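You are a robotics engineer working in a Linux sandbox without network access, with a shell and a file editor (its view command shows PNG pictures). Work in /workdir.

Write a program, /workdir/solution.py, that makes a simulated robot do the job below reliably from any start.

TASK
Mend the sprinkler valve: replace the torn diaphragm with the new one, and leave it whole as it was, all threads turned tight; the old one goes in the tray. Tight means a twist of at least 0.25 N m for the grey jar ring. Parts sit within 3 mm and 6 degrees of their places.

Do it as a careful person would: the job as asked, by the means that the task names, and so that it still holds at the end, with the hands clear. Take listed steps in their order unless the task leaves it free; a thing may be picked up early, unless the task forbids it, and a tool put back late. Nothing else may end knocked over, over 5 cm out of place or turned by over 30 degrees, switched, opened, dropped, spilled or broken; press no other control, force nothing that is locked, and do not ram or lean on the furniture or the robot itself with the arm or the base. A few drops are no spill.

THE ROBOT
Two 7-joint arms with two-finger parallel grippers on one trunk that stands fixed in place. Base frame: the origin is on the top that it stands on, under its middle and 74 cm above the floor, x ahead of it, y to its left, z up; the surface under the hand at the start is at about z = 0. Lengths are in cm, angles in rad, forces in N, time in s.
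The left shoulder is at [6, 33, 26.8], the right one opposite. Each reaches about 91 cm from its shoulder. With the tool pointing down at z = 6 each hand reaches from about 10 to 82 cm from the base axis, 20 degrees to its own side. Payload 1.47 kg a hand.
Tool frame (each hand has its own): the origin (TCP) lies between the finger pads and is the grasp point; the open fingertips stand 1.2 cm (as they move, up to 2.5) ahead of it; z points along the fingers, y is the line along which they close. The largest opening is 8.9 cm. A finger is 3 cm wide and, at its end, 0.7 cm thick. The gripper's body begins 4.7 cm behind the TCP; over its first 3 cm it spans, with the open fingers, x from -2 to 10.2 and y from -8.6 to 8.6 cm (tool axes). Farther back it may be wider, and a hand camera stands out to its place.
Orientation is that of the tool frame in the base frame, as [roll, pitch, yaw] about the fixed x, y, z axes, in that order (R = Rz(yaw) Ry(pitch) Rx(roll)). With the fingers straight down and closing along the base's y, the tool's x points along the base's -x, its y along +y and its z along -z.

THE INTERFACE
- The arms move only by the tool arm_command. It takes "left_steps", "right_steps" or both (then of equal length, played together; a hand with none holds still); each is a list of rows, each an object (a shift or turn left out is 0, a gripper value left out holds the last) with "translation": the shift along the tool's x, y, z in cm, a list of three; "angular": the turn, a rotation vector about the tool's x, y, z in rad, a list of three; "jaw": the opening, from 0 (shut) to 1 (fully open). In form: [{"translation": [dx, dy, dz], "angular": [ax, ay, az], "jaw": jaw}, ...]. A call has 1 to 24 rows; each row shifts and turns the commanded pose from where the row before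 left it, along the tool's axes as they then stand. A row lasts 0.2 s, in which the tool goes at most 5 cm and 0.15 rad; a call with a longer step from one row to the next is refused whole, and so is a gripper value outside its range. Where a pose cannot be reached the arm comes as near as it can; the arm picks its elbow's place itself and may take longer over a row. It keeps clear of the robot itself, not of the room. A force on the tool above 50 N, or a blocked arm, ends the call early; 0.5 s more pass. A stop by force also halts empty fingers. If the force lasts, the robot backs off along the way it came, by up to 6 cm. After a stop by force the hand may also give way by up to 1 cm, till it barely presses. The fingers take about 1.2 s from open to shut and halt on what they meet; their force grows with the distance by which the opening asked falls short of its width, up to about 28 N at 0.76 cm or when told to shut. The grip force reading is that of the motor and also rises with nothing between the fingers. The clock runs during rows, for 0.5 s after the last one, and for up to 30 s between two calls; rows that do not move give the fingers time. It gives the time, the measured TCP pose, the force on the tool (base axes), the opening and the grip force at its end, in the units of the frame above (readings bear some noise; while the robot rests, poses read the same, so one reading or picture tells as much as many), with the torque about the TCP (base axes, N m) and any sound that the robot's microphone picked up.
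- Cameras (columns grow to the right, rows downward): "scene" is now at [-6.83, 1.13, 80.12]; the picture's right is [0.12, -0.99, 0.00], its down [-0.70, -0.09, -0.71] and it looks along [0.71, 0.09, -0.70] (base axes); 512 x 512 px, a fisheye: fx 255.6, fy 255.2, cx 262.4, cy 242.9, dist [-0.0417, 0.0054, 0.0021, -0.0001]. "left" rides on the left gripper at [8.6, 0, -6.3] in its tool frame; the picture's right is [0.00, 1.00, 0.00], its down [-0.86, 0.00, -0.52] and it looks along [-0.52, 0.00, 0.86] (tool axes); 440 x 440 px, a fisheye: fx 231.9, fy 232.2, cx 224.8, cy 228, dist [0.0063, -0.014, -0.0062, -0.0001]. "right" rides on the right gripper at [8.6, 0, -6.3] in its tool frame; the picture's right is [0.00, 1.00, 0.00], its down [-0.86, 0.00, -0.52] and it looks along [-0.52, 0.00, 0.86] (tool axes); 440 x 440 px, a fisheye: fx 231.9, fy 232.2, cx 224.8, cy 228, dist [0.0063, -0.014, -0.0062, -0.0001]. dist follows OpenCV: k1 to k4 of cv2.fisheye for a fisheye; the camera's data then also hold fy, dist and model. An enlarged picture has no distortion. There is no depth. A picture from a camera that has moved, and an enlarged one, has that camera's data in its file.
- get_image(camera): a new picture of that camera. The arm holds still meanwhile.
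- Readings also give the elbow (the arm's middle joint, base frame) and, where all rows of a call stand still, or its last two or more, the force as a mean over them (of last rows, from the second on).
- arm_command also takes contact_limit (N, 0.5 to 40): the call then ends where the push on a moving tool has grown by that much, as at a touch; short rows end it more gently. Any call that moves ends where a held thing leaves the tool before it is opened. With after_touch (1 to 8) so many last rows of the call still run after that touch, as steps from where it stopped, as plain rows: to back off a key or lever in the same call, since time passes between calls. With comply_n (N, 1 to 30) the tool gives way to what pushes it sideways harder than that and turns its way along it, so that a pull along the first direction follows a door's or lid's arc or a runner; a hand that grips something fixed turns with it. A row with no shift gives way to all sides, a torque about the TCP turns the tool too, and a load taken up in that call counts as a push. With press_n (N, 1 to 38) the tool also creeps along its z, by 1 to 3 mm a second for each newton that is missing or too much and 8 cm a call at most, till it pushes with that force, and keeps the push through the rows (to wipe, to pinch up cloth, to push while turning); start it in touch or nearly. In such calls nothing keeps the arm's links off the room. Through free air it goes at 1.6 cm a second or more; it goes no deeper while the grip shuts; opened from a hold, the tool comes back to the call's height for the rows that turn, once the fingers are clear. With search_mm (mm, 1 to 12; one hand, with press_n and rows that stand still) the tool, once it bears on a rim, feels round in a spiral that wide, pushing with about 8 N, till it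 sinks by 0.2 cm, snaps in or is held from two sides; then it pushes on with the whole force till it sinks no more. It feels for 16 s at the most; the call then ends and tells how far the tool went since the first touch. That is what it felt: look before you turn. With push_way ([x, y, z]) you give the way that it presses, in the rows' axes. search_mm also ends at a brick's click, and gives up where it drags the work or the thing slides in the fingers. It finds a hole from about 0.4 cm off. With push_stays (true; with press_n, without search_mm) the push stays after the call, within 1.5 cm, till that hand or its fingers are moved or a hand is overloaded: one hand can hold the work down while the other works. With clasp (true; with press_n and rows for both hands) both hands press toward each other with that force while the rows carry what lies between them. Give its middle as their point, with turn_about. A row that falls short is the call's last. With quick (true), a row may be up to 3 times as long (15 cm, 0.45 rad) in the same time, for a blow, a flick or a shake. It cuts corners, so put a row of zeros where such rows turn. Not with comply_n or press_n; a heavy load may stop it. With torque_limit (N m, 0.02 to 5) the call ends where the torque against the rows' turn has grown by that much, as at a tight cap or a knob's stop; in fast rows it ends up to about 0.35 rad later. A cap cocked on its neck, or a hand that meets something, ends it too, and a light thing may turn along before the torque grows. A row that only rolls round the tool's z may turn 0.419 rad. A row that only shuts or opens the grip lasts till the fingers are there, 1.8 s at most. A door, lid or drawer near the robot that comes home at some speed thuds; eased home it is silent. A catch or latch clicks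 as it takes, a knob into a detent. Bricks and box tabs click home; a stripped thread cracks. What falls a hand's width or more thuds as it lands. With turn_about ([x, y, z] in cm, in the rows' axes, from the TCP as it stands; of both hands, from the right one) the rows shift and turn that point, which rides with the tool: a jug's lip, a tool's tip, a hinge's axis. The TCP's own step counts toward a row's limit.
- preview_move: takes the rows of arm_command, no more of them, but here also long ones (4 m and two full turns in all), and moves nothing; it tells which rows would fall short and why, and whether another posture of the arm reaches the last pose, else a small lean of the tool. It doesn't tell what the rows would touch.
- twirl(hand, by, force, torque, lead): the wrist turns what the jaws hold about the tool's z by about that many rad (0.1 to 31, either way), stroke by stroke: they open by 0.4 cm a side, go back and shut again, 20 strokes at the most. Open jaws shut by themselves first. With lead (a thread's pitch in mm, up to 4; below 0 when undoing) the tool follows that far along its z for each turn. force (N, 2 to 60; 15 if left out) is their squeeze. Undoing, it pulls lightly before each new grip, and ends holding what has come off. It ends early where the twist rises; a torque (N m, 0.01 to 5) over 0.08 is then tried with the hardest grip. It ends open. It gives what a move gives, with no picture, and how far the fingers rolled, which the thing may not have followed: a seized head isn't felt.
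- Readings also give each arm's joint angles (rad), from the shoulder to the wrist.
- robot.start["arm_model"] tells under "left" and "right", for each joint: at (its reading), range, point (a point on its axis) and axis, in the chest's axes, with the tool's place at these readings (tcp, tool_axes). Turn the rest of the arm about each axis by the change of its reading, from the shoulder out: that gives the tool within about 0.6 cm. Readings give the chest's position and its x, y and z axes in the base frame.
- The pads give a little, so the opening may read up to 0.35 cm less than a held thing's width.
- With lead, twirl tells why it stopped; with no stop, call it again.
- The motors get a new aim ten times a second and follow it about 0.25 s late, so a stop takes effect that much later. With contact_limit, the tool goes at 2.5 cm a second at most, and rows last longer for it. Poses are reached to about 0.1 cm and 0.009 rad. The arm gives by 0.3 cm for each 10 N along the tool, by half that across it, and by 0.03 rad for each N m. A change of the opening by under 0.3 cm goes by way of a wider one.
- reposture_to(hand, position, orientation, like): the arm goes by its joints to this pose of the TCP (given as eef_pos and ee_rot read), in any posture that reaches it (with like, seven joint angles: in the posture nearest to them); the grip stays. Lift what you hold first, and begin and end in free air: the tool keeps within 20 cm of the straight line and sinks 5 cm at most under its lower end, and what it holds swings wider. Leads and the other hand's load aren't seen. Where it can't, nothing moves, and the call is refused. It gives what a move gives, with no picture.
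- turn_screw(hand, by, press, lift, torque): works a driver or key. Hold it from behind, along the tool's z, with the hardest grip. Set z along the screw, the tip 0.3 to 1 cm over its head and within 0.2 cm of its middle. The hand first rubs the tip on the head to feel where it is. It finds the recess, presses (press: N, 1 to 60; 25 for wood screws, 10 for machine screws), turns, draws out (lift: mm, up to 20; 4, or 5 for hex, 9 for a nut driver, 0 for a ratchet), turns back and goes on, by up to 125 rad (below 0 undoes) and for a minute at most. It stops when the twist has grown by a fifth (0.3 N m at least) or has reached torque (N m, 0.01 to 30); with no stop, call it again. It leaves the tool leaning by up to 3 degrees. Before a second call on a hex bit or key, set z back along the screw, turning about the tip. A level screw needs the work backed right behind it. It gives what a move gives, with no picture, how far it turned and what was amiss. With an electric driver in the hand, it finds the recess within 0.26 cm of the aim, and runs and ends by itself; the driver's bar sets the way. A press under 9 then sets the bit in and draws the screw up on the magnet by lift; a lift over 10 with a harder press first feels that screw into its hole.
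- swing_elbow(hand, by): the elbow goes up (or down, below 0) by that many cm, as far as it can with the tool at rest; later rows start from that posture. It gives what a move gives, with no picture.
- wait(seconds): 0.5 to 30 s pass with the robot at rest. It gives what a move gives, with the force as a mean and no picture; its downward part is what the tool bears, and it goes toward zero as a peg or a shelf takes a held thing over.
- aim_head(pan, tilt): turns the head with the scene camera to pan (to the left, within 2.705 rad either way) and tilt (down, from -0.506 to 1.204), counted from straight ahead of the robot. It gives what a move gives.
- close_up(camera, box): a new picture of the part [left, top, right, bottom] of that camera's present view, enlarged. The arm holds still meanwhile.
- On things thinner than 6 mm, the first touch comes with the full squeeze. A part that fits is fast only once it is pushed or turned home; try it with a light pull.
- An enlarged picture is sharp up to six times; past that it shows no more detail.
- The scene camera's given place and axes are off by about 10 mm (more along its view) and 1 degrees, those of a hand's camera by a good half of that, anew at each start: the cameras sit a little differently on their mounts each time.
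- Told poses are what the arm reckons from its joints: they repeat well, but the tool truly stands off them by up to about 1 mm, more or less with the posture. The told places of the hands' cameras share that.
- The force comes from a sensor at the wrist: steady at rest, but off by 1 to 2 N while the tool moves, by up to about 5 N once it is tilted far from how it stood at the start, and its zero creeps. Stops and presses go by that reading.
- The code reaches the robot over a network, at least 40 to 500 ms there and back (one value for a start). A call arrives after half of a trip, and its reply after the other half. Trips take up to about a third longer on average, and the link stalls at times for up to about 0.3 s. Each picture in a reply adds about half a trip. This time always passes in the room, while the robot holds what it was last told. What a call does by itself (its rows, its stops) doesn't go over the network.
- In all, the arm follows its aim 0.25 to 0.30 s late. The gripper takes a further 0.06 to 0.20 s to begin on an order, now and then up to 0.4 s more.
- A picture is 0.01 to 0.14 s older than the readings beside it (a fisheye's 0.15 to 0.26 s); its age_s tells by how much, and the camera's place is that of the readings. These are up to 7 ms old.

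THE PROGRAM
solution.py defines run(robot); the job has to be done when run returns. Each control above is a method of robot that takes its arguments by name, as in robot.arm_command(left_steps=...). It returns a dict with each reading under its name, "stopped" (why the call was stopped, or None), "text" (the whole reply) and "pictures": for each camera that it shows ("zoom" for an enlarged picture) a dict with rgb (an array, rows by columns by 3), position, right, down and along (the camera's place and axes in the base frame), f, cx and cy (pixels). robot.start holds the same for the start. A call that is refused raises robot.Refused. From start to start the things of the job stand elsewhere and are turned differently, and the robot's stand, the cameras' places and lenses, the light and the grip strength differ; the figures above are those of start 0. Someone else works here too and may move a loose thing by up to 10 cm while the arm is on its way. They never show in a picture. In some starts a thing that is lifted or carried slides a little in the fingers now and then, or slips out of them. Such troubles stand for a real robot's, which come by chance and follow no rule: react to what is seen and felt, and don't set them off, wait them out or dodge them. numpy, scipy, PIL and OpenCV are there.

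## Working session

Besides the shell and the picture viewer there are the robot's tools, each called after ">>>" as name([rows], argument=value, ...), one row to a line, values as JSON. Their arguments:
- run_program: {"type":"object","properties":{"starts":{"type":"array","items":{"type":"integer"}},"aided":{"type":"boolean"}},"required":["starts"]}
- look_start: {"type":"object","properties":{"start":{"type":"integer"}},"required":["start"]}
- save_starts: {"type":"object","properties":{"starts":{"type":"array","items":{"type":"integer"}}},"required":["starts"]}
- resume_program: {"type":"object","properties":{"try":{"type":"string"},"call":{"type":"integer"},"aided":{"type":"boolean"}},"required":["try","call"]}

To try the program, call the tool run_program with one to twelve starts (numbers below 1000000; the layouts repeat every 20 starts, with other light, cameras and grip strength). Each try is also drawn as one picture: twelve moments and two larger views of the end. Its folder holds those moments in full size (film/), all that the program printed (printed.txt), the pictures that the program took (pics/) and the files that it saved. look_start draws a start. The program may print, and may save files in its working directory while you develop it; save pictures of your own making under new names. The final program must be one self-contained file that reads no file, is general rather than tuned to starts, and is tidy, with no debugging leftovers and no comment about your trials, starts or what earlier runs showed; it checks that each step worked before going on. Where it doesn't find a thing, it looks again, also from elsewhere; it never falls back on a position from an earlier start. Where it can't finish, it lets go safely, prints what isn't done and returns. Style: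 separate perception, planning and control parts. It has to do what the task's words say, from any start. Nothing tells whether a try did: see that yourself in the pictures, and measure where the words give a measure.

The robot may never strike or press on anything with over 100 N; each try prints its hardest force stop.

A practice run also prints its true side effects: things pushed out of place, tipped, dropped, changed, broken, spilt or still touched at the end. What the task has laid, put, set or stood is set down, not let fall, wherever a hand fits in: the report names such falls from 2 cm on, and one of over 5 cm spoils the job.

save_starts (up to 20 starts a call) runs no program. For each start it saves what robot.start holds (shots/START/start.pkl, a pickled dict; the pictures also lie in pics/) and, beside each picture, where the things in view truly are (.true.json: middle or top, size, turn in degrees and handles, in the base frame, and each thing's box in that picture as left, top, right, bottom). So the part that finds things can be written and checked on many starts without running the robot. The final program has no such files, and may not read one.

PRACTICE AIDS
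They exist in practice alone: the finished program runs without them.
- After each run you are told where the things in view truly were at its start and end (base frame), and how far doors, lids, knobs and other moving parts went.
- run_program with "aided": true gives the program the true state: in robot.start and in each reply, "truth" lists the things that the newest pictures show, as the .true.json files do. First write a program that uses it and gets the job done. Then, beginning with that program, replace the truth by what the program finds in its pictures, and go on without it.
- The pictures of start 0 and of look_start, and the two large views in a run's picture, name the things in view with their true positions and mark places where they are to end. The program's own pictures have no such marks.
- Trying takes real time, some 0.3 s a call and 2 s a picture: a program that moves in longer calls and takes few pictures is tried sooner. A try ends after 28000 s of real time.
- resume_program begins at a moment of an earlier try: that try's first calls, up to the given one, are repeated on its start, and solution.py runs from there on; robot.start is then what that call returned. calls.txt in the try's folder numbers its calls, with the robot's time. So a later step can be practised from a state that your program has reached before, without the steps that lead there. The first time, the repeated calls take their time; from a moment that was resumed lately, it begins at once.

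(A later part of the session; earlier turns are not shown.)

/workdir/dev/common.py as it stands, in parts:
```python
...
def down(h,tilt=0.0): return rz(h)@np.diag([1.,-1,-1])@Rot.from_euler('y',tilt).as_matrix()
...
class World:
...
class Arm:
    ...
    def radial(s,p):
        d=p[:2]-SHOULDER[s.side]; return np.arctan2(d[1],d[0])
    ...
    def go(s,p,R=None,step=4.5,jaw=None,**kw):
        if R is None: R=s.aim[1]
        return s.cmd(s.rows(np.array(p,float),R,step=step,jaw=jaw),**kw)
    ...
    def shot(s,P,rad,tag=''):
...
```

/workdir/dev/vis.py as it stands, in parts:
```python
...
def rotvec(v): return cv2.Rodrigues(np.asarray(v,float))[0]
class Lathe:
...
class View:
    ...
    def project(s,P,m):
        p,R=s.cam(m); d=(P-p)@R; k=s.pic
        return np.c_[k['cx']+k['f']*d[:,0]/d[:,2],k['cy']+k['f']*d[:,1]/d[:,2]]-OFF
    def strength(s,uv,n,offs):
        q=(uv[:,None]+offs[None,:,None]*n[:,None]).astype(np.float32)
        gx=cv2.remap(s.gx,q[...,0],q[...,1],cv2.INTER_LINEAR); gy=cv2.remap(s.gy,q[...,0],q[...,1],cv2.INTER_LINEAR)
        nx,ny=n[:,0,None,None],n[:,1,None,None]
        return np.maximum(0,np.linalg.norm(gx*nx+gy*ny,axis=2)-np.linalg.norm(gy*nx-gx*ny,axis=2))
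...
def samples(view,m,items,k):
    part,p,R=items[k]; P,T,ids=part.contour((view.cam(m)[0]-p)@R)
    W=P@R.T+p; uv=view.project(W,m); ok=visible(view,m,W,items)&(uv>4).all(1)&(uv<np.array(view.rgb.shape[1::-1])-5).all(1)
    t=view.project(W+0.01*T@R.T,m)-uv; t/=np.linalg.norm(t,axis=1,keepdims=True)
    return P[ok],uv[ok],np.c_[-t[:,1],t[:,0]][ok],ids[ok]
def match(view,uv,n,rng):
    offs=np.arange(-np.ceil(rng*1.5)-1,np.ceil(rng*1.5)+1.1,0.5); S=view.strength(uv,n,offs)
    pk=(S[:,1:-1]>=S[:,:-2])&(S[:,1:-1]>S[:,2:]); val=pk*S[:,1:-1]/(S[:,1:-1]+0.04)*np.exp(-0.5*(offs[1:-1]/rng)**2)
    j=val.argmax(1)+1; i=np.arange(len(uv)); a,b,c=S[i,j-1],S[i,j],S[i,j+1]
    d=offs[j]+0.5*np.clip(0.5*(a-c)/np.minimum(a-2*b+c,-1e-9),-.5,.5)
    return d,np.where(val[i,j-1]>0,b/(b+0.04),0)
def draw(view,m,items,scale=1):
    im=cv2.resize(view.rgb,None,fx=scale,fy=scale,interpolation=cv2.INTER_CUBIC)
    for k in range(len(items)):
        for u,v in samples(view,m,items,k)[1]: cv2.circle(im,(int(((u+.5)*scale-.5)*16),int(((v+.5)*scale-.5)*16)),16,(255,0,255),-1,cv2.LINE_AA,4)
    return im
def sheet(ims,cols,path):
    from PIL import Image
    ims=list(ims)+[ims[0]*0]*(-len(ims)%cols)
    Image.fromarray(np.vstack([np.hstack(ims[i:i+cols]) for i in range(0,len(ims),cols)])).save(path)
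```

View /workdir/pics/a.png

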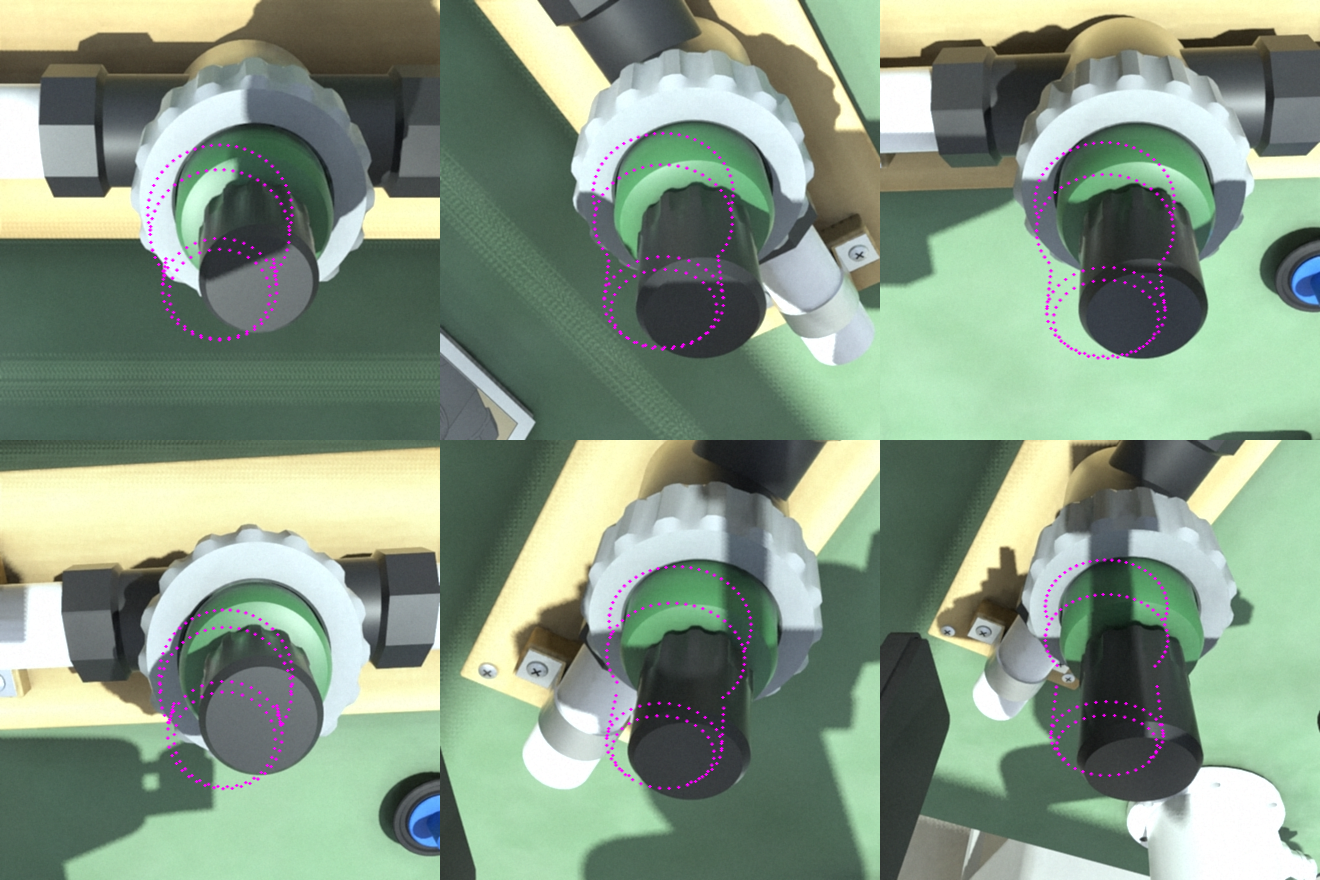

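```bash
cd /workdir; cat >> dev/vis.py <<'EOF'
def shift_search(view,uv,n,rng,step=2):
    """best image shift of a contour"""
    if not hasattr(view,'maps'):
        view.maps=[]
        for a in np.arange(8)*np.pi/8:
            c,s=np.float32(np.cos(a)),np.float32(np.sin(a))
            e=np.maximum(0,np.linalg.norm(view.gx*c+view.gy*s,axis=2)-np.linalg.norm(view.gy*c-view.gx*s,axis=2))
            view.maps.append(np.pad(cv2.dilate(e/(e+0.04),np.ones((3,3),np.uint8)),200))
    b=np.round(np.arctan2(n[:,1],n[:,0])/(np.pi/8)).astype(int)%8; acc=0
    for (u,v),k in zip(np.round(uv).astype(int)+200,b): acc=acc+view.maps[k][v-rng:v+rng+1:step,u-rng:u+rng+1:step]
    j,i=np.unravel_index(acc.argmax(),acc.shape)
    return np.array([i,j])*step-rng, acc.max()/len(uv)
def relocate(part,P,ids,ed,wl):
    """points of a contour moved to new dimensions"""
    P=P.copy(); r=np.hypot(P[:,0],P[:,1]); ne=len(ed); e=ids<ne
    nr=np.r_[ed[:,0],wl][ids]; P[:,:2]*=(nr/r)[:,None]; P[e,2]=ed[ids[e],1]
    return P
EOF
cat > dev/cal1.py <<'EOF'
import sys; sys.path.insert(0,'/workdir/dev')
from vis import *
import pickle
from scipy.optimize import least_squares
cal=pickle.load(open('/workdir/runs/007_start0/cal.pkl','rb'))
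views=[View(p,t,8.9) for t,p in cal]
st=Lathe([(0,7.7),(2.75,7.7),(2.75,9.7),(1.95,9.7),(1.95,9.3),(1.75,9.3),(1.75,11),(1.45,11.3),(1.25,11.3),(1.25,13.8),(1.05,14),(0,14)],[(1.25,13.8),(1.05,14),(1.95,9.7),(1.75,11)],[(1.25,12.4,13.8)])
I=np.eye(3); m=np.zeros(6); V=np.array([27.5,11,0.])
obs=[]
for v in views:
    P,uv,n,ids=samples(v,m,[(st,V,I)],0); s,sc=shift_search(v,uv,n,70); print(s,round(sc,2),end='; '); obs.append((v,P,uv+s))
f=lambda x:np.concatenate([(v.project(P+V,x)-uv).ravel() for v,P,uv in obs]+[x[3:]*300])
m=least_squares(f,m,loss='soft_l1').x; print(m)
for rng in (8,6,5,4,3,3,2,2,2):
    obs=[]
    for v in views:
        P,uv,n,ids=samples(v,m,[(st,V,I)],0); d,w=match(v,uv,n,rng); obs.append((v,P,ids,uv+d[:,None]*n,n,w))
    def f(x):
        ed=x[8:16].reshape(4,2)
        return np.concatenate([w*((v.project(relocate(st,P,ids,ed,x[16:])+[x[6],x[7],0],x[:6])-q)*n).sum(1) for v,P,ids,q,n,w in obs])
    o=least_squares(f,np.r_[m,V[:2],st.edges.ravel(),st.walls[:,0]],loss='cauchy',f_scale=rng/4); x=o.x
    m=x[:6]; V[:2]=x[6:8]; st.edges=x[8:16].reshape(4,2); st.walls[:,0]=x[16:]
    print(np.round(m,4),np.round(V,3),np.round(x[8:],3),np.median(np.abs(o.fun)))
ims=[draw(v,m,[(st,V,I)]) for v in views]
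sheet([ims[i] for i in (0,2,4,7,9,10)],3,'/workdir/pics/a.png')
for v,P,ids,q,n,w in obs:
    o=least_squares(lambda x:w*((v.project(relocate(st,P,ids,st.edges,st.walls[:,0])+V+x,m)-q)*n).sum(1),np.zeros(3),loss='cauchy',f_scale=.5); print(np.round(o.x,3), np.round(v.p-v.tool[0]-v.tool[1]@[8.6,0,-6.3],3))
EOF
python3 dev/cal1.py
```

```text
[ 38 -10] 0.65; [40  0] 0.53; [34  8] 0.52; [30 -4] 0.5; [32 -6] 0.57; [40  4] 0.53; [ 38 -16] 0.68; [ 30 -18] 0.63; [ 38 -22] 0.56; [24  6] 0.6; [30  4] 0.45; [36  8] 0.47; [-4.68818195e-01  1.59303471e-01  7.11485944e-01  1.16282889e-03
 -1.77582249e-02  6.17378179e-04]
[-6.6670e-01 -3.8380e-01  1.8207e+00 -4.3000e-03 -5.0000e-03  4.0000e-04] [27.579 11.03   0.   ] [ 1.197 12.845  1.076 13.026  1.925  8.803  1.686 10.183  1.193] 1.1555731024897478Traceback (most recent call last):
  File "/workdir/dev/cal1.py", line 17, in <module>
    P,uv,n,ids=samples(v,m,[(st,V,I)],0); d,w=match(v,uv,n,rng); obs.append((v,P,ids,uv+d[:,None]*n,n,w))
                                              ~~~~~^^^^^^^^^^^^
  File "/workdir/dev/vis.py", line 60, in match
    offs=np.arange(-np.ceil(rng*1.5)-1,np.ceil(rng*1.5)+1.1,0.5); S=view.strength(uv,n,offs)
                                                                    ~~~~~~~~~~~~~^^^^^^^^^^^
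  File "/workdir/dev/vis.py", line 40, in strength
    gx=cv2.remap(s.gx,q[...,0],q[...,1],cv2.INTER_LINEAR); gy=cv2.remap(s.gy,q[...,0],q[...,1],cv2.INTER_LINEAR)
cv2.error: OpenCV(4.12.0) /io/opencv/modules/imgproc/src/imgwarp.cpp:1703: error: (-215:Assertion failed) !_map1.empty() in function 'remap'
```

View /workdir/pics/a.png

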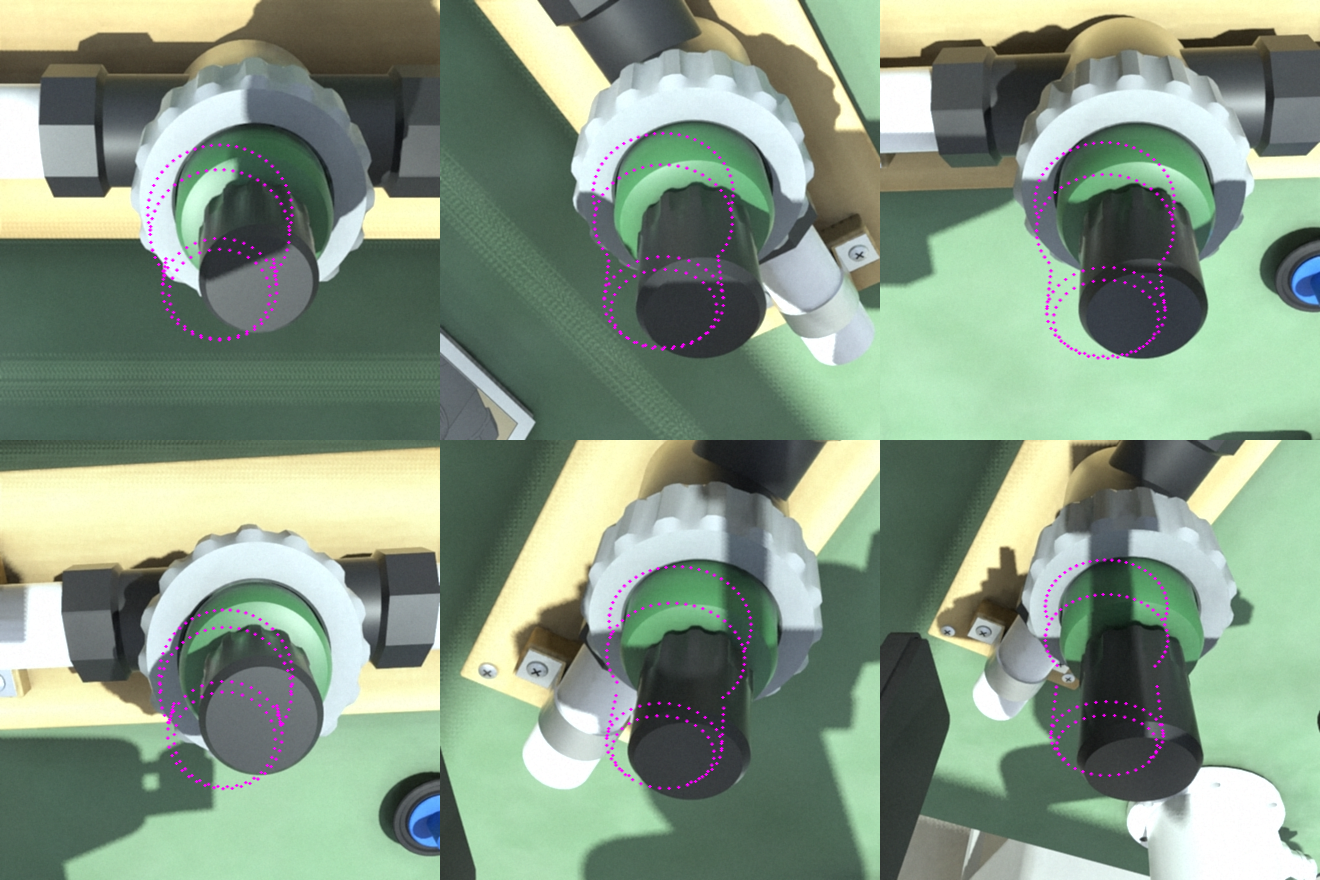

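```bash
cd /workdir; cat > dev/dims.py <<'EOF'
import sys; sys.path.insert(0,'/workdir/dev')
from vis import *
import pickle
from scipy.optimize import least_squares
np.set_printoptions(suppress=True,linewidth=200)
I=np.eye(3)
def build(prof,E,W):
    prof=np.array(prof,float)
    return Lathe(prof,prof[E],[(prof[a,0],z0,z1) for a,z0,z1 in W])
def fitdims(views,poss,prof,E,W,m,fix=(),free_m=False,rngs=(6,5,4,3,3,2,2,2),own=False,others=None,prior=0.3):
    prof=np.array(prof,float); poss=np.array(poss,float); m=m.copy(); p0=prof[E].copy()
    for rng in rngs:
        st=build(prof,E,W); obs=[]
        for v,V in zip(views,poss):
            P,uv,n,ids=samples(v,m,[(st,V,I)]+(others or []),0); d,w=match(v,uv,n,rng); obs.append((v,P,ids,uv+d[:,None]*n,n,w))
        ne=len(E); nv=len(views) if own else 1
        def un(x):
            pr=prof.copy(); pr[E]=x[6:6+2*ne].reshape(ne,2); return (x[:6] if free_m else m),pr,poss+np.c_[x[6+2*ne:].reshape(nv,2),np.zeros(nv)]
        def f(x):
            mm,pr,ps=un(x); ed=pr[E]; wl=np.array([pr[a,0] for a,_,_ in W])
            return np.concatenate([w*((v.project(relocate(st,P,ids,ed,wl)+V,mm)-q)*n).sum(1) for (v,P,ids,q,n,w),V in zip(obs,ps)]+[[1e3*(pr[i,j]-prof[i,j]) for i,j in fix],prior*(ed-p0).ravel()])
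        o=least_squares(f,np.r_[m,prof[E].ravel(),np.zeros(2*nv)],loss='cauchy',f_scale=rng/4)
        m,new,poss=un(o.x)
        for i in E:
            for j in (i-1,i+1):
                if 0<=j<len(prof) and j not in E:
                    for c in (0,1):
                        if prof[j,c]==prof[i,c]: new[j,c]=new[i,c]
        prof=new
    st=build(prof,E,W)
    print('m',np.round(m,4),'pos',np.round(poss if own else poss[0],3).tolist(),'res',round(np.median(np.abs(o.fun)),3))
    ids=np.concatenate([o_[2] for o_ in obs]); w=np.concatenate([o_[5] for o_ in obs]); res=o.fun[:len(w)]/np.maximum(w,1e-6)
    for k,i in enumerate(E):
        s=ids==k
        if s.any(): print('  edge',i,np.round(prof[i],3),'n',s.sum(),'w',round(w[s].mean(),2),'inl',round(np.mean((np.abs(res[s])<1)&(w[s]>.3)),2))
    return st,m,poss,obs
def load(run,tags):
    D=[d for d in pickle.load(open(f'/workdir/runs/{run}_start0/data.pkl','rb')) if d['tag'] in tags]
    return [View(d['pic'],d['pose'],d['last'][d['side']+'_finger_gap']) for d in D],D
EOF
cat > dev/cal1.py <<'EOF'
from dims import *
cal=pickle.load(open('/workdir/runs/007_start0/cal.pkl','rb'))
views=[View(p,t,8.9) for t,p in cal]
prof=[(0,7.7),(2.75,7.7),(2.75,9.7),(1.93,9.7),(1.93,9.3),(1.7,9.3),(1.7,11.1),(1.45,11.3),(1.2,11.3),(1.2,13.8),(1.07,14),(0,14)]
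st,m,poss,obs=fitdims(views,[(27.55,11,0)]*12,prof,[3,6,9,10],[(9,12.4,13.8)],np.array([-.6,.1,.9,0,-.008,0]),fix=[(10,1)],free_m=True,rngs=(10,8,6,5,4,3,3,2,2,2))
ims=[draw(v,m,[(st,poss[0],I)]) for v in views]
sheet([ims[i] for i in (0,2,4,7,9,10)],3,'/workdir/pics/a.png')
for v,P,ids,q,n,w in obs:
    o=least_squares(lambda x:w*((v.project(relocate(st,P,ids,st.edges,st.walls[:,0])+poss[0]+x,m)-q)*n).sum(1),np.zeros(3),loss='cauchy',f_scale=.5); print(np.round(o.x,3), np.round((v.p-v.tool[0])@v.tool[1],3))
EOF
cd dev; python3 cal1.py
```

```text
m [-0.6957  0.1629  1.1279 -0.0018 -0.0029  0.0024] pos [27.598, 11.042, 0.0] res 0.377
  edge 3 [1.92  9.733] n 448 w 0.8 inl 0.67
  edge 6 [ 1.651 11.119] n 429 w 0.67 inl 0.58
  edge 9 [ 1.19  13.787] n 383 w 0.69 inl 0.61
  edge 10 [ 1.05 14.  ] n 384 w 0.67 inl 0.58
[-0.017 -0.    -0.019] [ 8.52   0.086 -6.34 ]
[ 0.001 -0.004 -0.02 ] [ 8.519  0.024 -6.334]
[ 0.004  0.008 -0.002] [ 8.539 -0.05  -6.37 ]
[ 0.002  0.008 -0.018] [ 8.644 -0.096 -6.342]
[-0.018  0.006 -0.082] [ 8.724 -0.039 -6.31 ]
[ 0.011 -0.014  0.012] [ 8.707  0.083 -6.343]
[0.004 0.009 0.044] [ 8.711  0.055 -6.37 ]
[-0.093 -0.014 -0.037] [ 8.654 -0.027 -6.327]
[0.002 0.001 0.009] [ 8.64 -0.09 -6.32]
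[-0.025  0.102 -0.01 ] [ 8.577 -0.116 -6.377]
[-0.086  0.156 -0.036] [ 8.6   -0.108 -6.42 ]
[-0.003  0.001 -0.001] [ 8.511  0.004 -6.343]
```

View /workdir/pics/a.png

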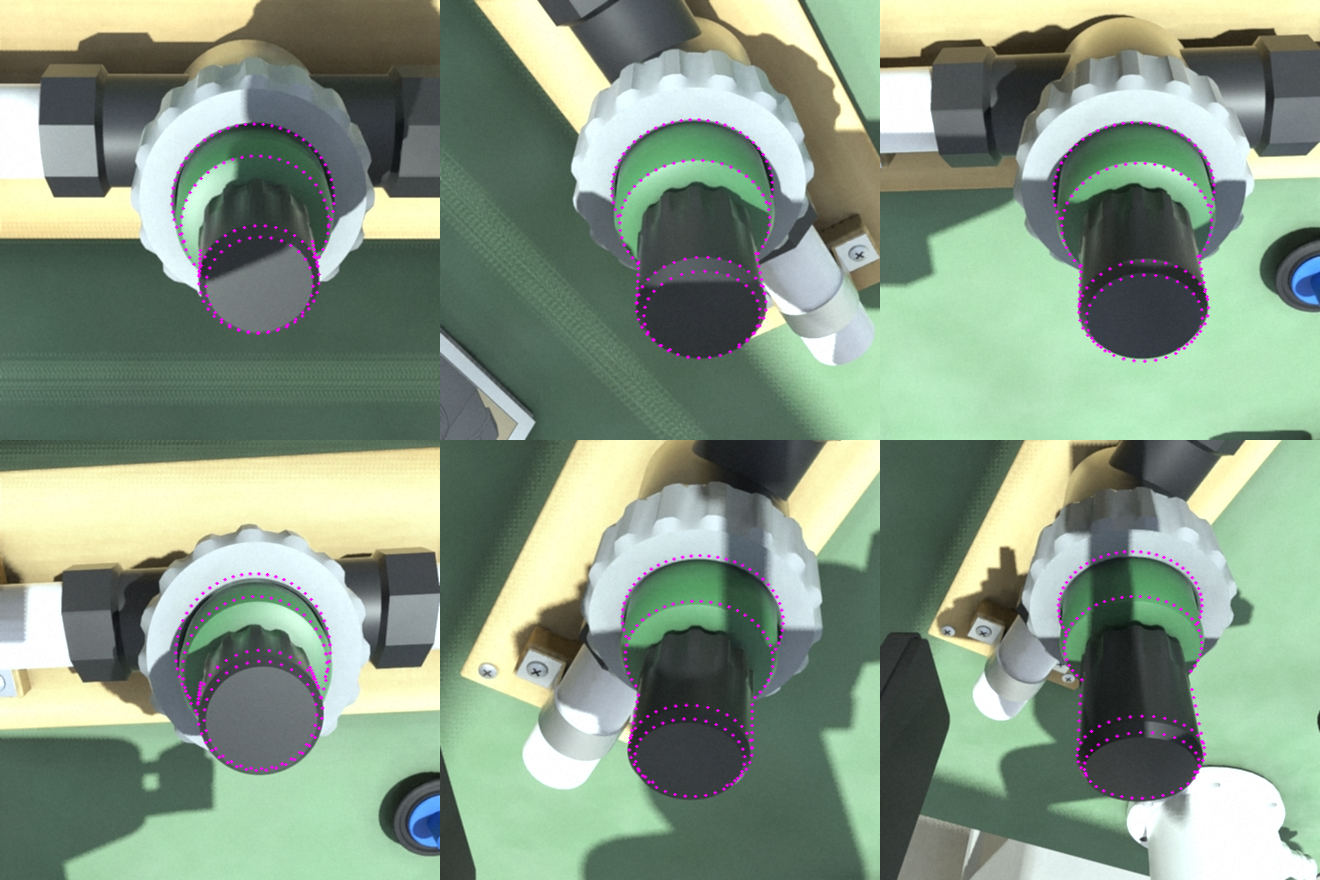

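```bash
cd /workdir; cat > dev/cal2.py <<'EOF'
from dims import *
cal=pickle.load(open('/workdir/runs/007_start0/cal.pkl','rb'))
A=np.arctan2(0.5175,0.8557); CR=np.array([[0,1,0],[-np.cos(A),0,-np.sin(A)],[-np.sin(A),0,np.cos(A)]]).T
prof=[(0,7.7),(2.75,7.7),(2.75,9.7),(1.92,9.7),(1.92,9.3),(1.65,9.3),(1.65,11.1),(1.45,11.3),(1.2,11.3),(1.2,13.8),(1.05,14),(0,14)]
for t,p in cal:
    v=View(p,t,8.9); print(np.round(v.p-t[0]-t[1]@[8.6,0,-6.3],3),np.round(Rot.from_matrix(v.R@(t[1]@CR).T).as_rotvec(),4),p['age_s'])
for mode in (0,1):
  views=[View(p,t,8.9) for t,p in cal]
  if mode:
    for v in views: v.p=v.tool[0]+v.tool[1]@[8.6,0,-6.3]; v.R=v.tool[1]@CR
  st=build(prof,[3,6,9,10],[(9,12.4,13.8)]); m=np.array([-.7,.16,1.1,0,-.003,0]); V=np.array([27.55,11,0])
  obs=[]
  for v in views:
    x=np.zeros(3); P,uv,n,ids=samples(v,m,[(st,V,I)],0); s,sc=shift_search(v,uv,n,16,1)
    x=least_squares(lambda x:(v.project(P+V+x,m)-uv-s).ravel(),x).x
    for rng in (4,3,2,2,1.5):
        P,uv,n,ids=samples(v,m,[(st,V+x,I)],0); d,w=match(v,uv,n,rng); q=uv+d[:,None]*n
        o=least_squares(lambda x:w*((v.project(P+V+x,m)-q)*n).sum(1),x,loss='cauchy',f_scale=.5); x=o.x
    obs.append((v,P,q,n,w))
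  o=least_squares(lambda x:np.concatenate([w*((v.project(P+[x[6],x[7],0],x[:6])-q)*n).sum(1) for v,P,q,n,w in obs]),np.r_[m,V[:2]],loss='soft_l1',f_scale=1)
  print(mode,np.round(o.x,4),np.median(np.abs(o.fun))); m=o.x[:6]; V=np.r_[o.x[6:],0]
  for v,P,q,n,w in obs:
    o=least_squares(lambda x:w*((v.project(P+V+x,m)-q)*n).sum(1),np.zeros(3),loss='cauchy',f_scale=.5); print('  ',np.round(o.x,3),round(np.median(np.abs(o.fun)),2))
EOF
cd dev; python3 cal2.py
```

```text
[0.08  0.086 0.04 ] [-0.0016  0.0001 -0.0007] 0.18
[0.081 0.024 0.034] [-0.001  -0.0017  0.0005] 0.201
[0.075 0.025 0.07 ] [ 0.0006 -0.0005 -0.0007] 0.191
[0.105 0.009 0.041] [-0.001  -0.0003 -0.0007] 0.201
[0.125 0.034 0.01 ] [-0.0002 -0.0005 -0.0019] 0.191
[0.125 0.053 0.043] [ 0.0003 -0.0005 -0.001 ] 0.18
[0.102 0.07  0.07 ] [ 0.0016 -0.0016 -0.0016] 0.202
[0.055 0.025 0.027] [ 0.0019 -0.002  -0.0023] 0.191
[0.098 0.011 0.02 ] [ 0.0011 -0.0015  0.0021] 0.181
[0.088 0.078 0.077] [-0.0007 -0.0014 -0.0004] 0.19
[0.093 0.055 0.12 ] [-0.0012 -0.0029 -0.    ] 0.179
[0.076 0.047 0.043] [ 0.0007 -0.0014  0.0003] 0.19
0 [-0.6984  0.1257  1.1074 -0.0034 -0.0029  0.002  27.5947 11.0439] 0.6112406710947875
   [-0.003 -0.001 -0.069] 0.26
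   [ 0.002 -0.005 -0.034] 0.3
   [ 0.005  0.003 -0.018] 0.32
   [ 0.005  0.006 -0.035] 0.22
   [-0.01   0.003 -0.098] 0.23
   [ 0.016 -0.019 -0.01 ] 0.26
   [ 0.    -0.009 -0.027] 0.23
   [-0.091 -0.021 -0.069] 0.21
   [ 0.002 -0.009 -0.051] 0.22
   [-0.022  0.109 -0.017] 0.24
   [-0.072  0.143 -0.031] 0.21
   [-0.006 -0.002 -0.005] 0.22
1 [-0.7017  0.1601  1.0358 -0.0012 -0.0028 -0.0007 27.4888 10.9941] 0.6271189758922715
   [-0.029 -0.012 -0.031] 0.24
   [-0.034  0.027 -0.006] 0.24
   [ 0.004 -0.007 -0.025] 0.28
   [ 0.013  0.022 -0.002] 0.22
   [-0.002  0.002 -0.039] 0.25
   [0.018 0.004 0.019] 0.26
   [ 0.003 -0.02  -0.016] 0.25
   [-0.031 -0.022 -0.017] 0.2
   [ 0.03  -0.006  0.006] 0.2
   [-0.015  0.057 -0.024] 0.24
   [-0.076  0.125 -0.071] 0.23
   [-0.014 -0.015  0.004] 0.23
```

```bash
cd /workdir; cat dev/common.py > solution.py; cat >> solution.py <<'EOF'
def run(robot):
    w=World(robot); L=Arm(w,'left');R=Arm(w,'right')
    V=np.array([27.5,11,0])
    R.go([25,-50,35],down(-0.73))
    for dx,dy,z,yaw in [(0,0,24,2.1),(-4,0,19,3.1),(0,4,19,2.1),(0,-4,19,2.1),(0,0,13,2.1),(0,0,17,0.5)]:
        L.go(V+[dx,dy,z],down(yaw+np.pi)); L.shot(V+[0,0,10.5],5,'a'); 
        w.last=robot.wait(seconds=0.5); L.shot(V+[0,0,10.5],5,'b')
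    L.go(V+[0,0,25]); L.go([25,50,35],down(0.73))
    out={}
    for A,O in ((L,R),(R,L)):
        sg=1 if A is L else -1
        A.go([30,sg*5,25],down(A.radial(np.array([30,sg*5]))))
        for x in (7,11,15,20,26,36):
            line=''
            for y in (22,16,10,4,-2,-8,-14,-20):
                P=np.array([x,y,4.4]); s=''
                for psi in (-1.8,0,1.8):
                    Rr=down(A.radial(P)+psi)
                    rows=A.rows(P+[0,0,14],Rr,step=40,astep=1.0)+[{'translation':[0,0,14]}]
                    t=robot.preview_move(**{A.side+'_steps':rows})['text']; out[A.side,x,y,psi]=t
                    s+='o' if 'every row is in reach' in t else ('B' if 'body' in t else 'j')
                line+=s+' '
            print(A.side,x,line)
        A.go([25,sg*50,35],down(sg*0.73))
    pickle.dump(out,open('reach.pkl','wb'))
    print(out['left',7,4,0]); print(out['left',15,22,0])
EOF
```

```text
(no output)
```

>>> run_program(starts=[0])

```text
start 0: the program ran to its end; ended at 81 s after 322 calls; force stops 0; side effects: none; picture: runs/012_start0/film.png
truly, at the start (base frame, cm): new diaphragm middle [17.5, 2.5, 1.6], turned 87.0 degrees; green valve bonnet middle [27.5, 11.0, 11.1], turned -90.0 degrees; grey jar ring middle [27.5, 11.0, 8.7], turned -90.0 degrees; scrap tray top [33.0, -12.5, 0.4], turned -90.0 degrees; valve leaflet middle [53.7, 2.7, 13.3], turned -91.0 degrees; tray middle [33.0, -12.5, 1.2], turned -90.0 degrees; orange grommet middle [33.0, -25.0, 1.9], turned -90.0 degrees; saddle washer middle [27.5, -25.0, 1.7], turned -90.0 degrees; washer board middle [27.5, -25.0, 0.8], turned -90.0 degrees; saddle washer middle [22.0, -25.0, 1.7], turned -90.0 degrees; saddle bolt middle [33.5, -32.5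, 1.5], turned -90.0 degrees
truly, at the end (base frame, cm): new diaphragm middle [17.5, 2.5, 1.6], turned 87.0 degrees; green valve bonnet middle [27.5, 11.0, 11.1], turned -90.0 degrees; grey jar ring middle [27.5, 11.0, 8.7], turned -90.0 degrees; scrap tray top [33.0, -12.5, 0.4], turned -90.0 degrees; drilled pipe middle [37.6, -54.0, 2.5], turned -90.0 degrees; pipe rest middle [37.5, -54.0, 1.1], turned -90.0 degrees; saddle bolt middle [33.5, -38.0, 1.5], turned -90.0 degrees; lower saddle half middle [22.5, -34.5, 1.0], turned -90.0 degrees; saddle bolt middle [33.5, -32.5, 1.5], turned -90.0 degrees; saddle leaflet middle [55.9, -54.0, 13.3], turned -90.0 degrees; saddle outlet middle [22.5, -73.0, 2.2], turned -90.0 degrees; saddle washer middle [27.5, -25.0, 1.7], turned -90.0 degrees; saddle washer middle [22.0, -25.0, 1.7], turned -90.0 degrees; orange grommet middle [33.0, -25.0, 1.9], turned -90.0 degrees; washer board middle [27.5, -25.0, 0.8], turned -90.0 degrees
left 7 BBB ooo ooo BBo BBB ooo jjj jjj 
left 11 BBB oBB ooo ooo Boo ooo jjj jjj 
left 15 BjB ooo ooo ooo ooo ooo joo jjj 
left 20 ooB ooo ooo ooo ooo ooo ooo jjo 
left 26 ooo ooo ooo ooo ooo ooo ooo ooo 
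left 36 ooo ooo ooo ooo ooo ooo ooo ooo 
right 7 jjj jjj ojo BBB oBB ooo BBo BBB 
right 11 jjj jjj ojo ooo oBB ooo ooo BjB 
right 15 jjj ooo ooo ooo ooo ooo ooo jjj 
right 20 ojj ooo ooo ooo ooo ooo ooo ooo 
right 26 ooo ooo ooo ooo ooo ooo ooo ooo 
right 36 ooo ooo ooo ooo ooo ooo ooo ooo 
left hand would fall short: row 2 (row 2: the arm would meet the robot's body; short by 7.0 cm and 0.0 rad; no clear posture reaches the last pose from here)
left hand would fall short: row 2 (row 2: joint 2, 4 at its end (1 is at the shoulder); short by 5.2 cm and 0.0 rad; another posture of the arm reaches the last pose)
```

```bash
cd /workdir/dev; cat > cal3.py <<'EOF'
from dims import *
views,D=load('012',('a','b'))
prof=[(0,7.7),(2.75,7.7),(2.75,9.7),(1.92,9.7),(1.92,9.3),(1.65,9.3),(1.65,11.1),(1.45,11.3),(1.2,11.3),(1.2,13.8),(1.05,14),(0,14)]
st=build(prof,[3,6,9,10],[(9,12.4,13.8)]); m=np.array([-0.6984,0.1257,1.1074,-0.0034,-0.0029,0.002]); V=np.array([27.595,11.044,0])
for v,dd in zip(views,D):
    x=np.zeros(3); P,uv,n,ids=samples(v,m,[(st,V,I)],0); s,sc=shift_search(v,uv,n,16,1)
    x=least_squares(lambda x:(v.project(P+V+x,m)-uv-s).ravel(),x).x
    for rng in (4,3,2,2,1.5):
        P,uv,n,ids=samples(v,m,[(st,V+x,I)],0); d,w=match(v,uv,n,rng); q=uv+d[:,None]*n
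        o=least_squares(lambda x:w*((v.project(P+V+x,m)-q)*n).sum(1),x,loss='cauchy',f_scale=.5); x=o.x
    print(dd['tag'],np.round(x,3),np.round(v.p-v.tool[0]-v.tool[1]@[8.6,0,-6.3],3),v.tool[0])
EOF
python3 cal3.py
```

```text
a [-0.009 -0.009 -0.067] [0.098 0.028 0.027] [27.52 10.98 24.04]
b [-0.012  0.006 -0.084] [0.105 0.013 0.01 ] [27.51 11.   24.06]
a [-0.017 -0.006 -0.046] [0.094 0.051 0.037] [23.55 11.   19.01]
b [-0.007 -0.012 -0.039] [0.104 0.037 0.037] [23.55 11.01 19.01]
a [-0.022 -0.043 -0.011] [ 0.06  -0.004  0.043] [27.51 14.97 18.96]
b [-0.023 -0.019 -0.044] [0.084 0.008 0.043] [27.51 14.97 18.95]
a [ 0.053 -0.047 -0.001] [0.121 0.05  0.047] [27.49  6.9  19.02]
b [-0.005  0.011 -0.033] [0.094 0.028 0.033] [27.51  6.95 18.97]
a [-0.03   0.096 -0.123] [0.087 0.043 0.   ] [27.53 11.07 12.98]
b [ 0.001  0.031 -0.05 ] [ 0.084  0.038 -0.007] [27.53 11.04 13.01]
a [-0.046 -0.018 -0.005] [0.047 0.026 0.047] [27.54 11.01 16.92]
b [-0.002  0.004 -0.011] [0.054 0.061 0.03 ] [27.5 11.  16.9]
```

```bash
cd /workdir/dev; python3 -c "
import pickle
o=pickle.load(open('../runs/012_start0/reach.pkl','rb'))
for k in [('left',7,-14,0),('left',11,-20,0),('left',15,-14,-1.8),('right',11,16,0),('right',7,10,0),('right',15,-20,0),('right',7,-14,0),('left',7,-2,0)]: print(k,o[k])
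"
cat > cal4.py <<'EOF'
from dims import *
m=np.array([-0.6984,0.1257,1.1074,-0.0034,-0.0029,0.002]); O=np.array([0.095,0.044,-0.04])
ims=[]
print('ring'); views,D=load('008',('ring table',))
prof=[(2.45,0),(2.75,0),(2.75,1.9),(2.65,2),(1.92,2),(1.92,1.65),(2.45,1.65)]
st,_,ps,_=fitdims(views,[O+[19.9,-8,0]]*4,prof,[0,3,4,5],[],m,fix=[(4,1),(0,1)],own=True); ims+=[draw(v,m,[(st,p,I)]) for v,p in list(zip(views,ps))[:2]]
print('bonnet'); views,D=load('008',('bonnet valve','bonnet in hand'))
prof=[(0,0),(2.05,0),(2.05,.6),(2.4,.6),(2.4,1.0),(1.65,1.0),(1.65,2.82),(1.4,3.05),(1.2,3.05),(1.2,5.5),(1.05,5.7),(0,5.7)]
st,_,ps,_=fitdims(views[:3],[O+[27.5,11,8.33]]*3,prof,[3,4,5,6,9,10],[(9,4.1,5.5),(5,1,2.8)],m,fix=[(10,1)],own=True); ims+=[draw(v,m,[(st,p,I)]) for v,p in list(zip(views,ps))[1:3]]
print('new'); views,D=load('011',('new table',))
prof=[(0,0),(1.1,0),(1.1,.9),(2.05,.9),(2.05,1.1),(1.85,1.1),(1.85,1.2),(1.7,1.2),(1.7,1.1),(1.4,1.1),(1.4,1.4),(.6,1.4),(.6,3.05),(.48,3.2),(0,3.2)]
st,_,ps,_=fitdims(views,[O+[17.5,2.5,0]]*4,prof,[3,4,6,7,9,10,11,12,13],[(11,1.4,3.05)],m,fix=[(13,1)],own=False,rngs=(5,4,3,3,2,2,2)); ims+=[draw(v,m,[(st,p,I)]) for v,p in list(zip(views,ps))[2:4]]
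print('body'); views,D=load('011',('empty valve',))
prof=[(0,6),(2.4,6),(2.4,8.85),(2.38,8.9),(2.25,8.9),(2.15,8.75),(2.15,8.0),(1.75,8.0),(1.75,6.5),(0,6.5)]
st,_,ps,_=fitdims(views,[O+[27.5,11,0]]*3,prof,[3,4,5,6,7],[(1,7.5,8.8)],m,own=False,rngs=(5,4,3,3,2,2,2)); ims+=[draw(v,m,[(st,p,I)]) for v,p in list(zip(views,ps))[0:3:2]]
sheet(ims,4,'/workdir/pics/a.png')
EOF
python3 cal4.py
```

```text
('left', 7, -14, 0) left hand would fall short: row 1, 2 (row 1: the arm would meet the other arm; short by 6.8 cm and 0.157 rad; another posture of the arm reaches the last pose)
('left', 11, -20, 0) left hand would fall short: row 1, 2 (row 1: the arm would meet the other arm; short by 6.7 cm and 0.122 rad; no clear posture reaches the last pose from here; it does with the tool turned by [-0.209, 0.175, 0.0] rad about the base axes)
('left', 15, -14, -1.8) left hand would fall short: row 3 (row 3: the arm would meet the other arm; short by 0.4 cm and 0.035 rad; another posture of the arm reaches the last pose)
('right', 11, 16, 0) right hand would fall short: row 1, 2 (row 1: the arm would meet the other arm; short by 3.8 cm and 0.087 rad; another posture of the arm reaches the last pose)
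('right', 7, 10, 0) right hand would fall short: row 1, 2 (row 1: the arm would meet the other arm; short by 2.9 cm and 0.07 rad; another posture of the arm reaches the last pose)
('right', 15, -20, 0) right hand would fall short: row 2 (row 2: joint 2, 4 at its end (1 is at the shoulder); short by 3.0 cm and 0.0 rad; another posture of the arm reaches the last pose)
('right', 7, -14, 0) right hand would fall short: row 2 (row 2: the arm would meet the robot's body; short by 0.4 cm and 0.0 rad; another posture of the arm reaches the last pose)
('left', 7, -2, 0) left hand would fall short: row 2 (row 2: the arm would meet the robot's body; short by 8.8 cm and 0.0 rad; no clear posture reaches the last pose from here)
ring
m [-0.6984  0.1257  1.1074 -0.0034 -0.0029  0.002 ] pos [[20.054, -8.01, -0.04], [20.065, -7.97, -0.04], [20.041, -8.026, -0.04], [20.006, -7.944, -0.04]] res 0.254
  edge 0 [2.602 0.001] n 96 w 0.75 inl 0.74
  edge 3 [2.71  2.065] n 340 w 0.65 inl 0.81
  edge 4 [1.862 1.998] n 232 w 0.87 inl 0.86
  edge 5 [1.877 1.715] n 139 w 0.82 inl 0.86
bonnet
m [-0.6984  0.1257  1.1074 -0.0034 -0.0029  0.002 ] pos [[27.526, 11.1, 8.29], [27.546, 11.044, 8.29], [27.53, 11.077, 8.29]] res 0.203
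  edge 3 [2.43  0.637] n 112 w 0.82 inl 0.85
  edge 4 [2.425 0.983] n 170 w 0.8 inl 0.78
  edge 5 [1.808 1.049] n 89 w 0.76 inl 0.84
  edge 6 [1.656 2.794] n 110 w 0.77 inl 0.89
  edge 9 [1.2   5.493] n 101 w 0.78 inl 0.83
  edge 10 [1.053 5.7  ] n 99 w 0.79 inl 0.91
new
m [-0.6984  0.1257  1.1074 -0.0034 -0.0029  0.002 ] pos [17.624, 2.504, -0.04] res 0.526
  edge 3 [2.06  1.197] n 225 w 0.84 inl 0.52
  edge 4 [2.06  1.197] n 225 w 0.84 inl 0.52
  edge 6 [1.783 1.345] n 196 w 0.72 inl 0.67
  edge 7 [1.689 1.221] n 124 w 0.72 inl 0.65
  edge 9 [1.373 1.427] n 155 w 0.89 inl 0.62
  edge 10 [1.373 1.427] n 155 w 0.89 inl 0.62
  edge 11 [0.596 1.463] n 55 w 0.8 inl 0.45
  edge 12 [0.597 3.114] n 96 w 0.75 inl 0.39
  edge 13 [0.454 3.244] n 96 w 0.6 inl 0.45
body
m [-0.6984  0.1257  1.1074 -0.0034 -0.0029  0.002 ] pos [27.605, 11.047, -0.04] res 0.355
  edge 3 [2.358 8.958] n 216 w 0.74 inl 0.82
  edge 4 [2.214 8.959] n 203 w 0.73 inl 0.89
  edge 5 [2.152 8.796] n 201 w 0.77 inl 0.58
  edge 6 [2.129 8.045] n 119 w 0.7 inl 0.67
  edge 7 [1.731 7.836] n 154 w 0.56 inl 0.26
```

View /workdir/pics/a.png

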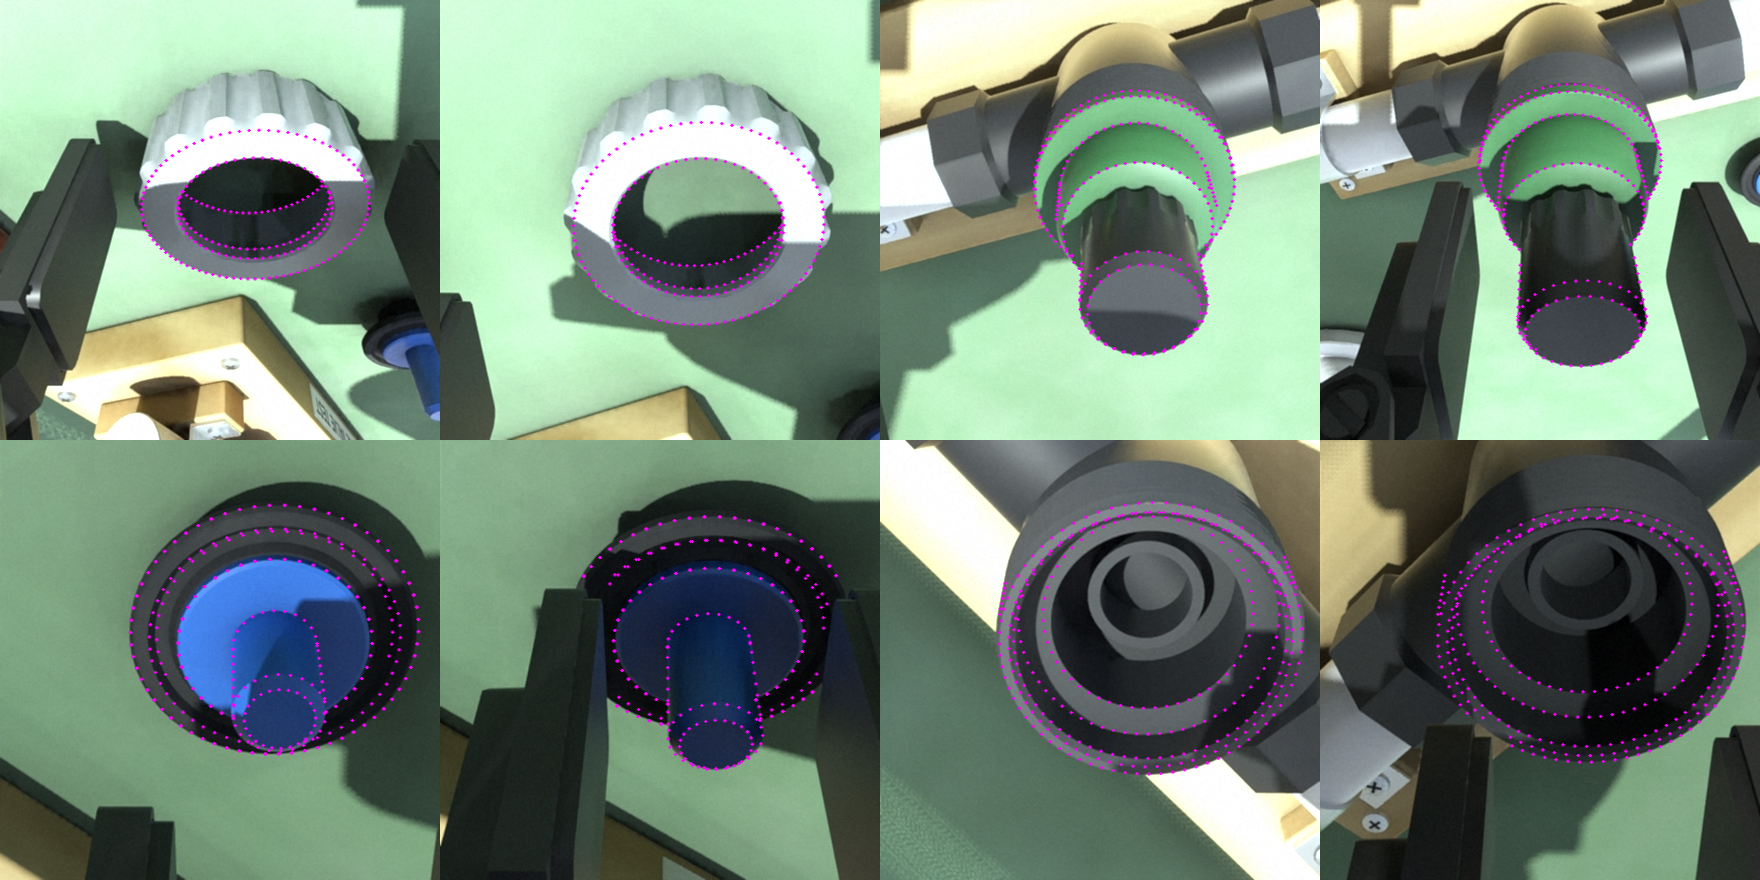

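```bash
cd /workdir/dev
cat > cal5.py <<'EOF'
from dims import *
m=np.array([-0.6984,0.1257,1.1074,-0.0034,-0.0029,0.002]); O=np.array([0.095,0.044,-0.04])
views,D=load('009',('spring table',))
class Coil:
    def __init__(s,r,wire,turns,z0,z1,hand=1): s.r,s.wire,s.turns,s.z0,s.z1,s.hand=r,wire,turns,z0,z1,hand
    def inside(s,X): return np.zeros(X.shape[:-1],bool)
    def contour(s,eye,ph=0):
        t=np.linspace(0,1,160); a=s.hand*2*np.pi*s.turns*t+ph
        C=np.c_[s.r*np.cos(a),s.r*np.sin(a),s.z0+(s.z1-s.z0)*t]; T=np.c_[-np.sin(a)*s.hand,np.cos(a)*s.hand,0*a+(s.z1-s.z0)/(2*np.pi*s.turns*s.r)]
        N=np.cross(T,eye-C); N/=np.linalg.norm(N,axis=1,keepdims=True)
        return np.vstack([C+s.wire*N,C-s.wire*N]),np.vstack([T,T]),np.zeros(320,int)
from scipy.optimize import minimize
def score(x,hand,blur=0):
    c=Coil(*x[3:8],hand); tot=0
    for v in views:
        P,uv,n,_=samples(v,m,[(c,O+[x[0],x[1],0],rotvec([0,0,x[2]]))],0); S=v.strength(uv,n,np.array([-1.,0,1])*(1+blur)).mean(1); tot+=np.mean(S/(S+.06))
    return -tot/len(views)
res=[]
for hand in (1,-1):
  for turns in (5,5.5,6,6.5,7):
    for ph in np.arange(8)*np.pi/4:
        x=np.array([26.08,-2.93,ph,.78,.07,turns,.07,2.13]); res.append((score(x,hand,1),hand,x))
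res.sort(key=lambda r:r[0]); out=[]
for s,hand,x in res[:4]:
    sc=np.array([.05,.05,.3,.02,.01,.1,.05,.05])
    o=minimize(lambda y:score(x+y*sc,hand),np.zeros(8),method='Nelder-Mead',options=dict(maxfev=350,initial_simplex=np.vstack([np.zeros(8),np.eye(8)]))); print(round(s,3),hand,np.round(x+o.x*sc,3),round(o.fun,3)); out.append((o.fun,hand,x+o.x*sc))
_,hand,x=min(out,key=lambda r:r[0])
ims=[draw(v,m,[(Coil(*x[3:8],hand),O+[x[0],x[1],0],rotvec([0,0,x[2]]))],2)[150:750,200:800] for v in views[:2]]+[cv2.resize(views[0].rgb,None,fx=2,fy=2,interpolation=cv2.INTER_CUBIC)[150:750,200:800]]
sheet(ims,3,'/workdir/pics/a.png')
EOF
python3 cal5.py
```

```text
-0.506 1 [26.103 -2.92   2.599  0.763  0.064  5.075  0.086  2.118] -0.52
-0.504 1 [26.106 -2.911  3.399  0.768  0.064  4.964  0.111  2.133] -0.526
-0.501 1 [26.102 -2.917  1.085  0.767  0.061  5.566  0.057  2.165] -0.516
-0.501 -1 [26.082 -2.902 -0.167  0.745  0.072  5.137  0.127  2.114] -0.518
```

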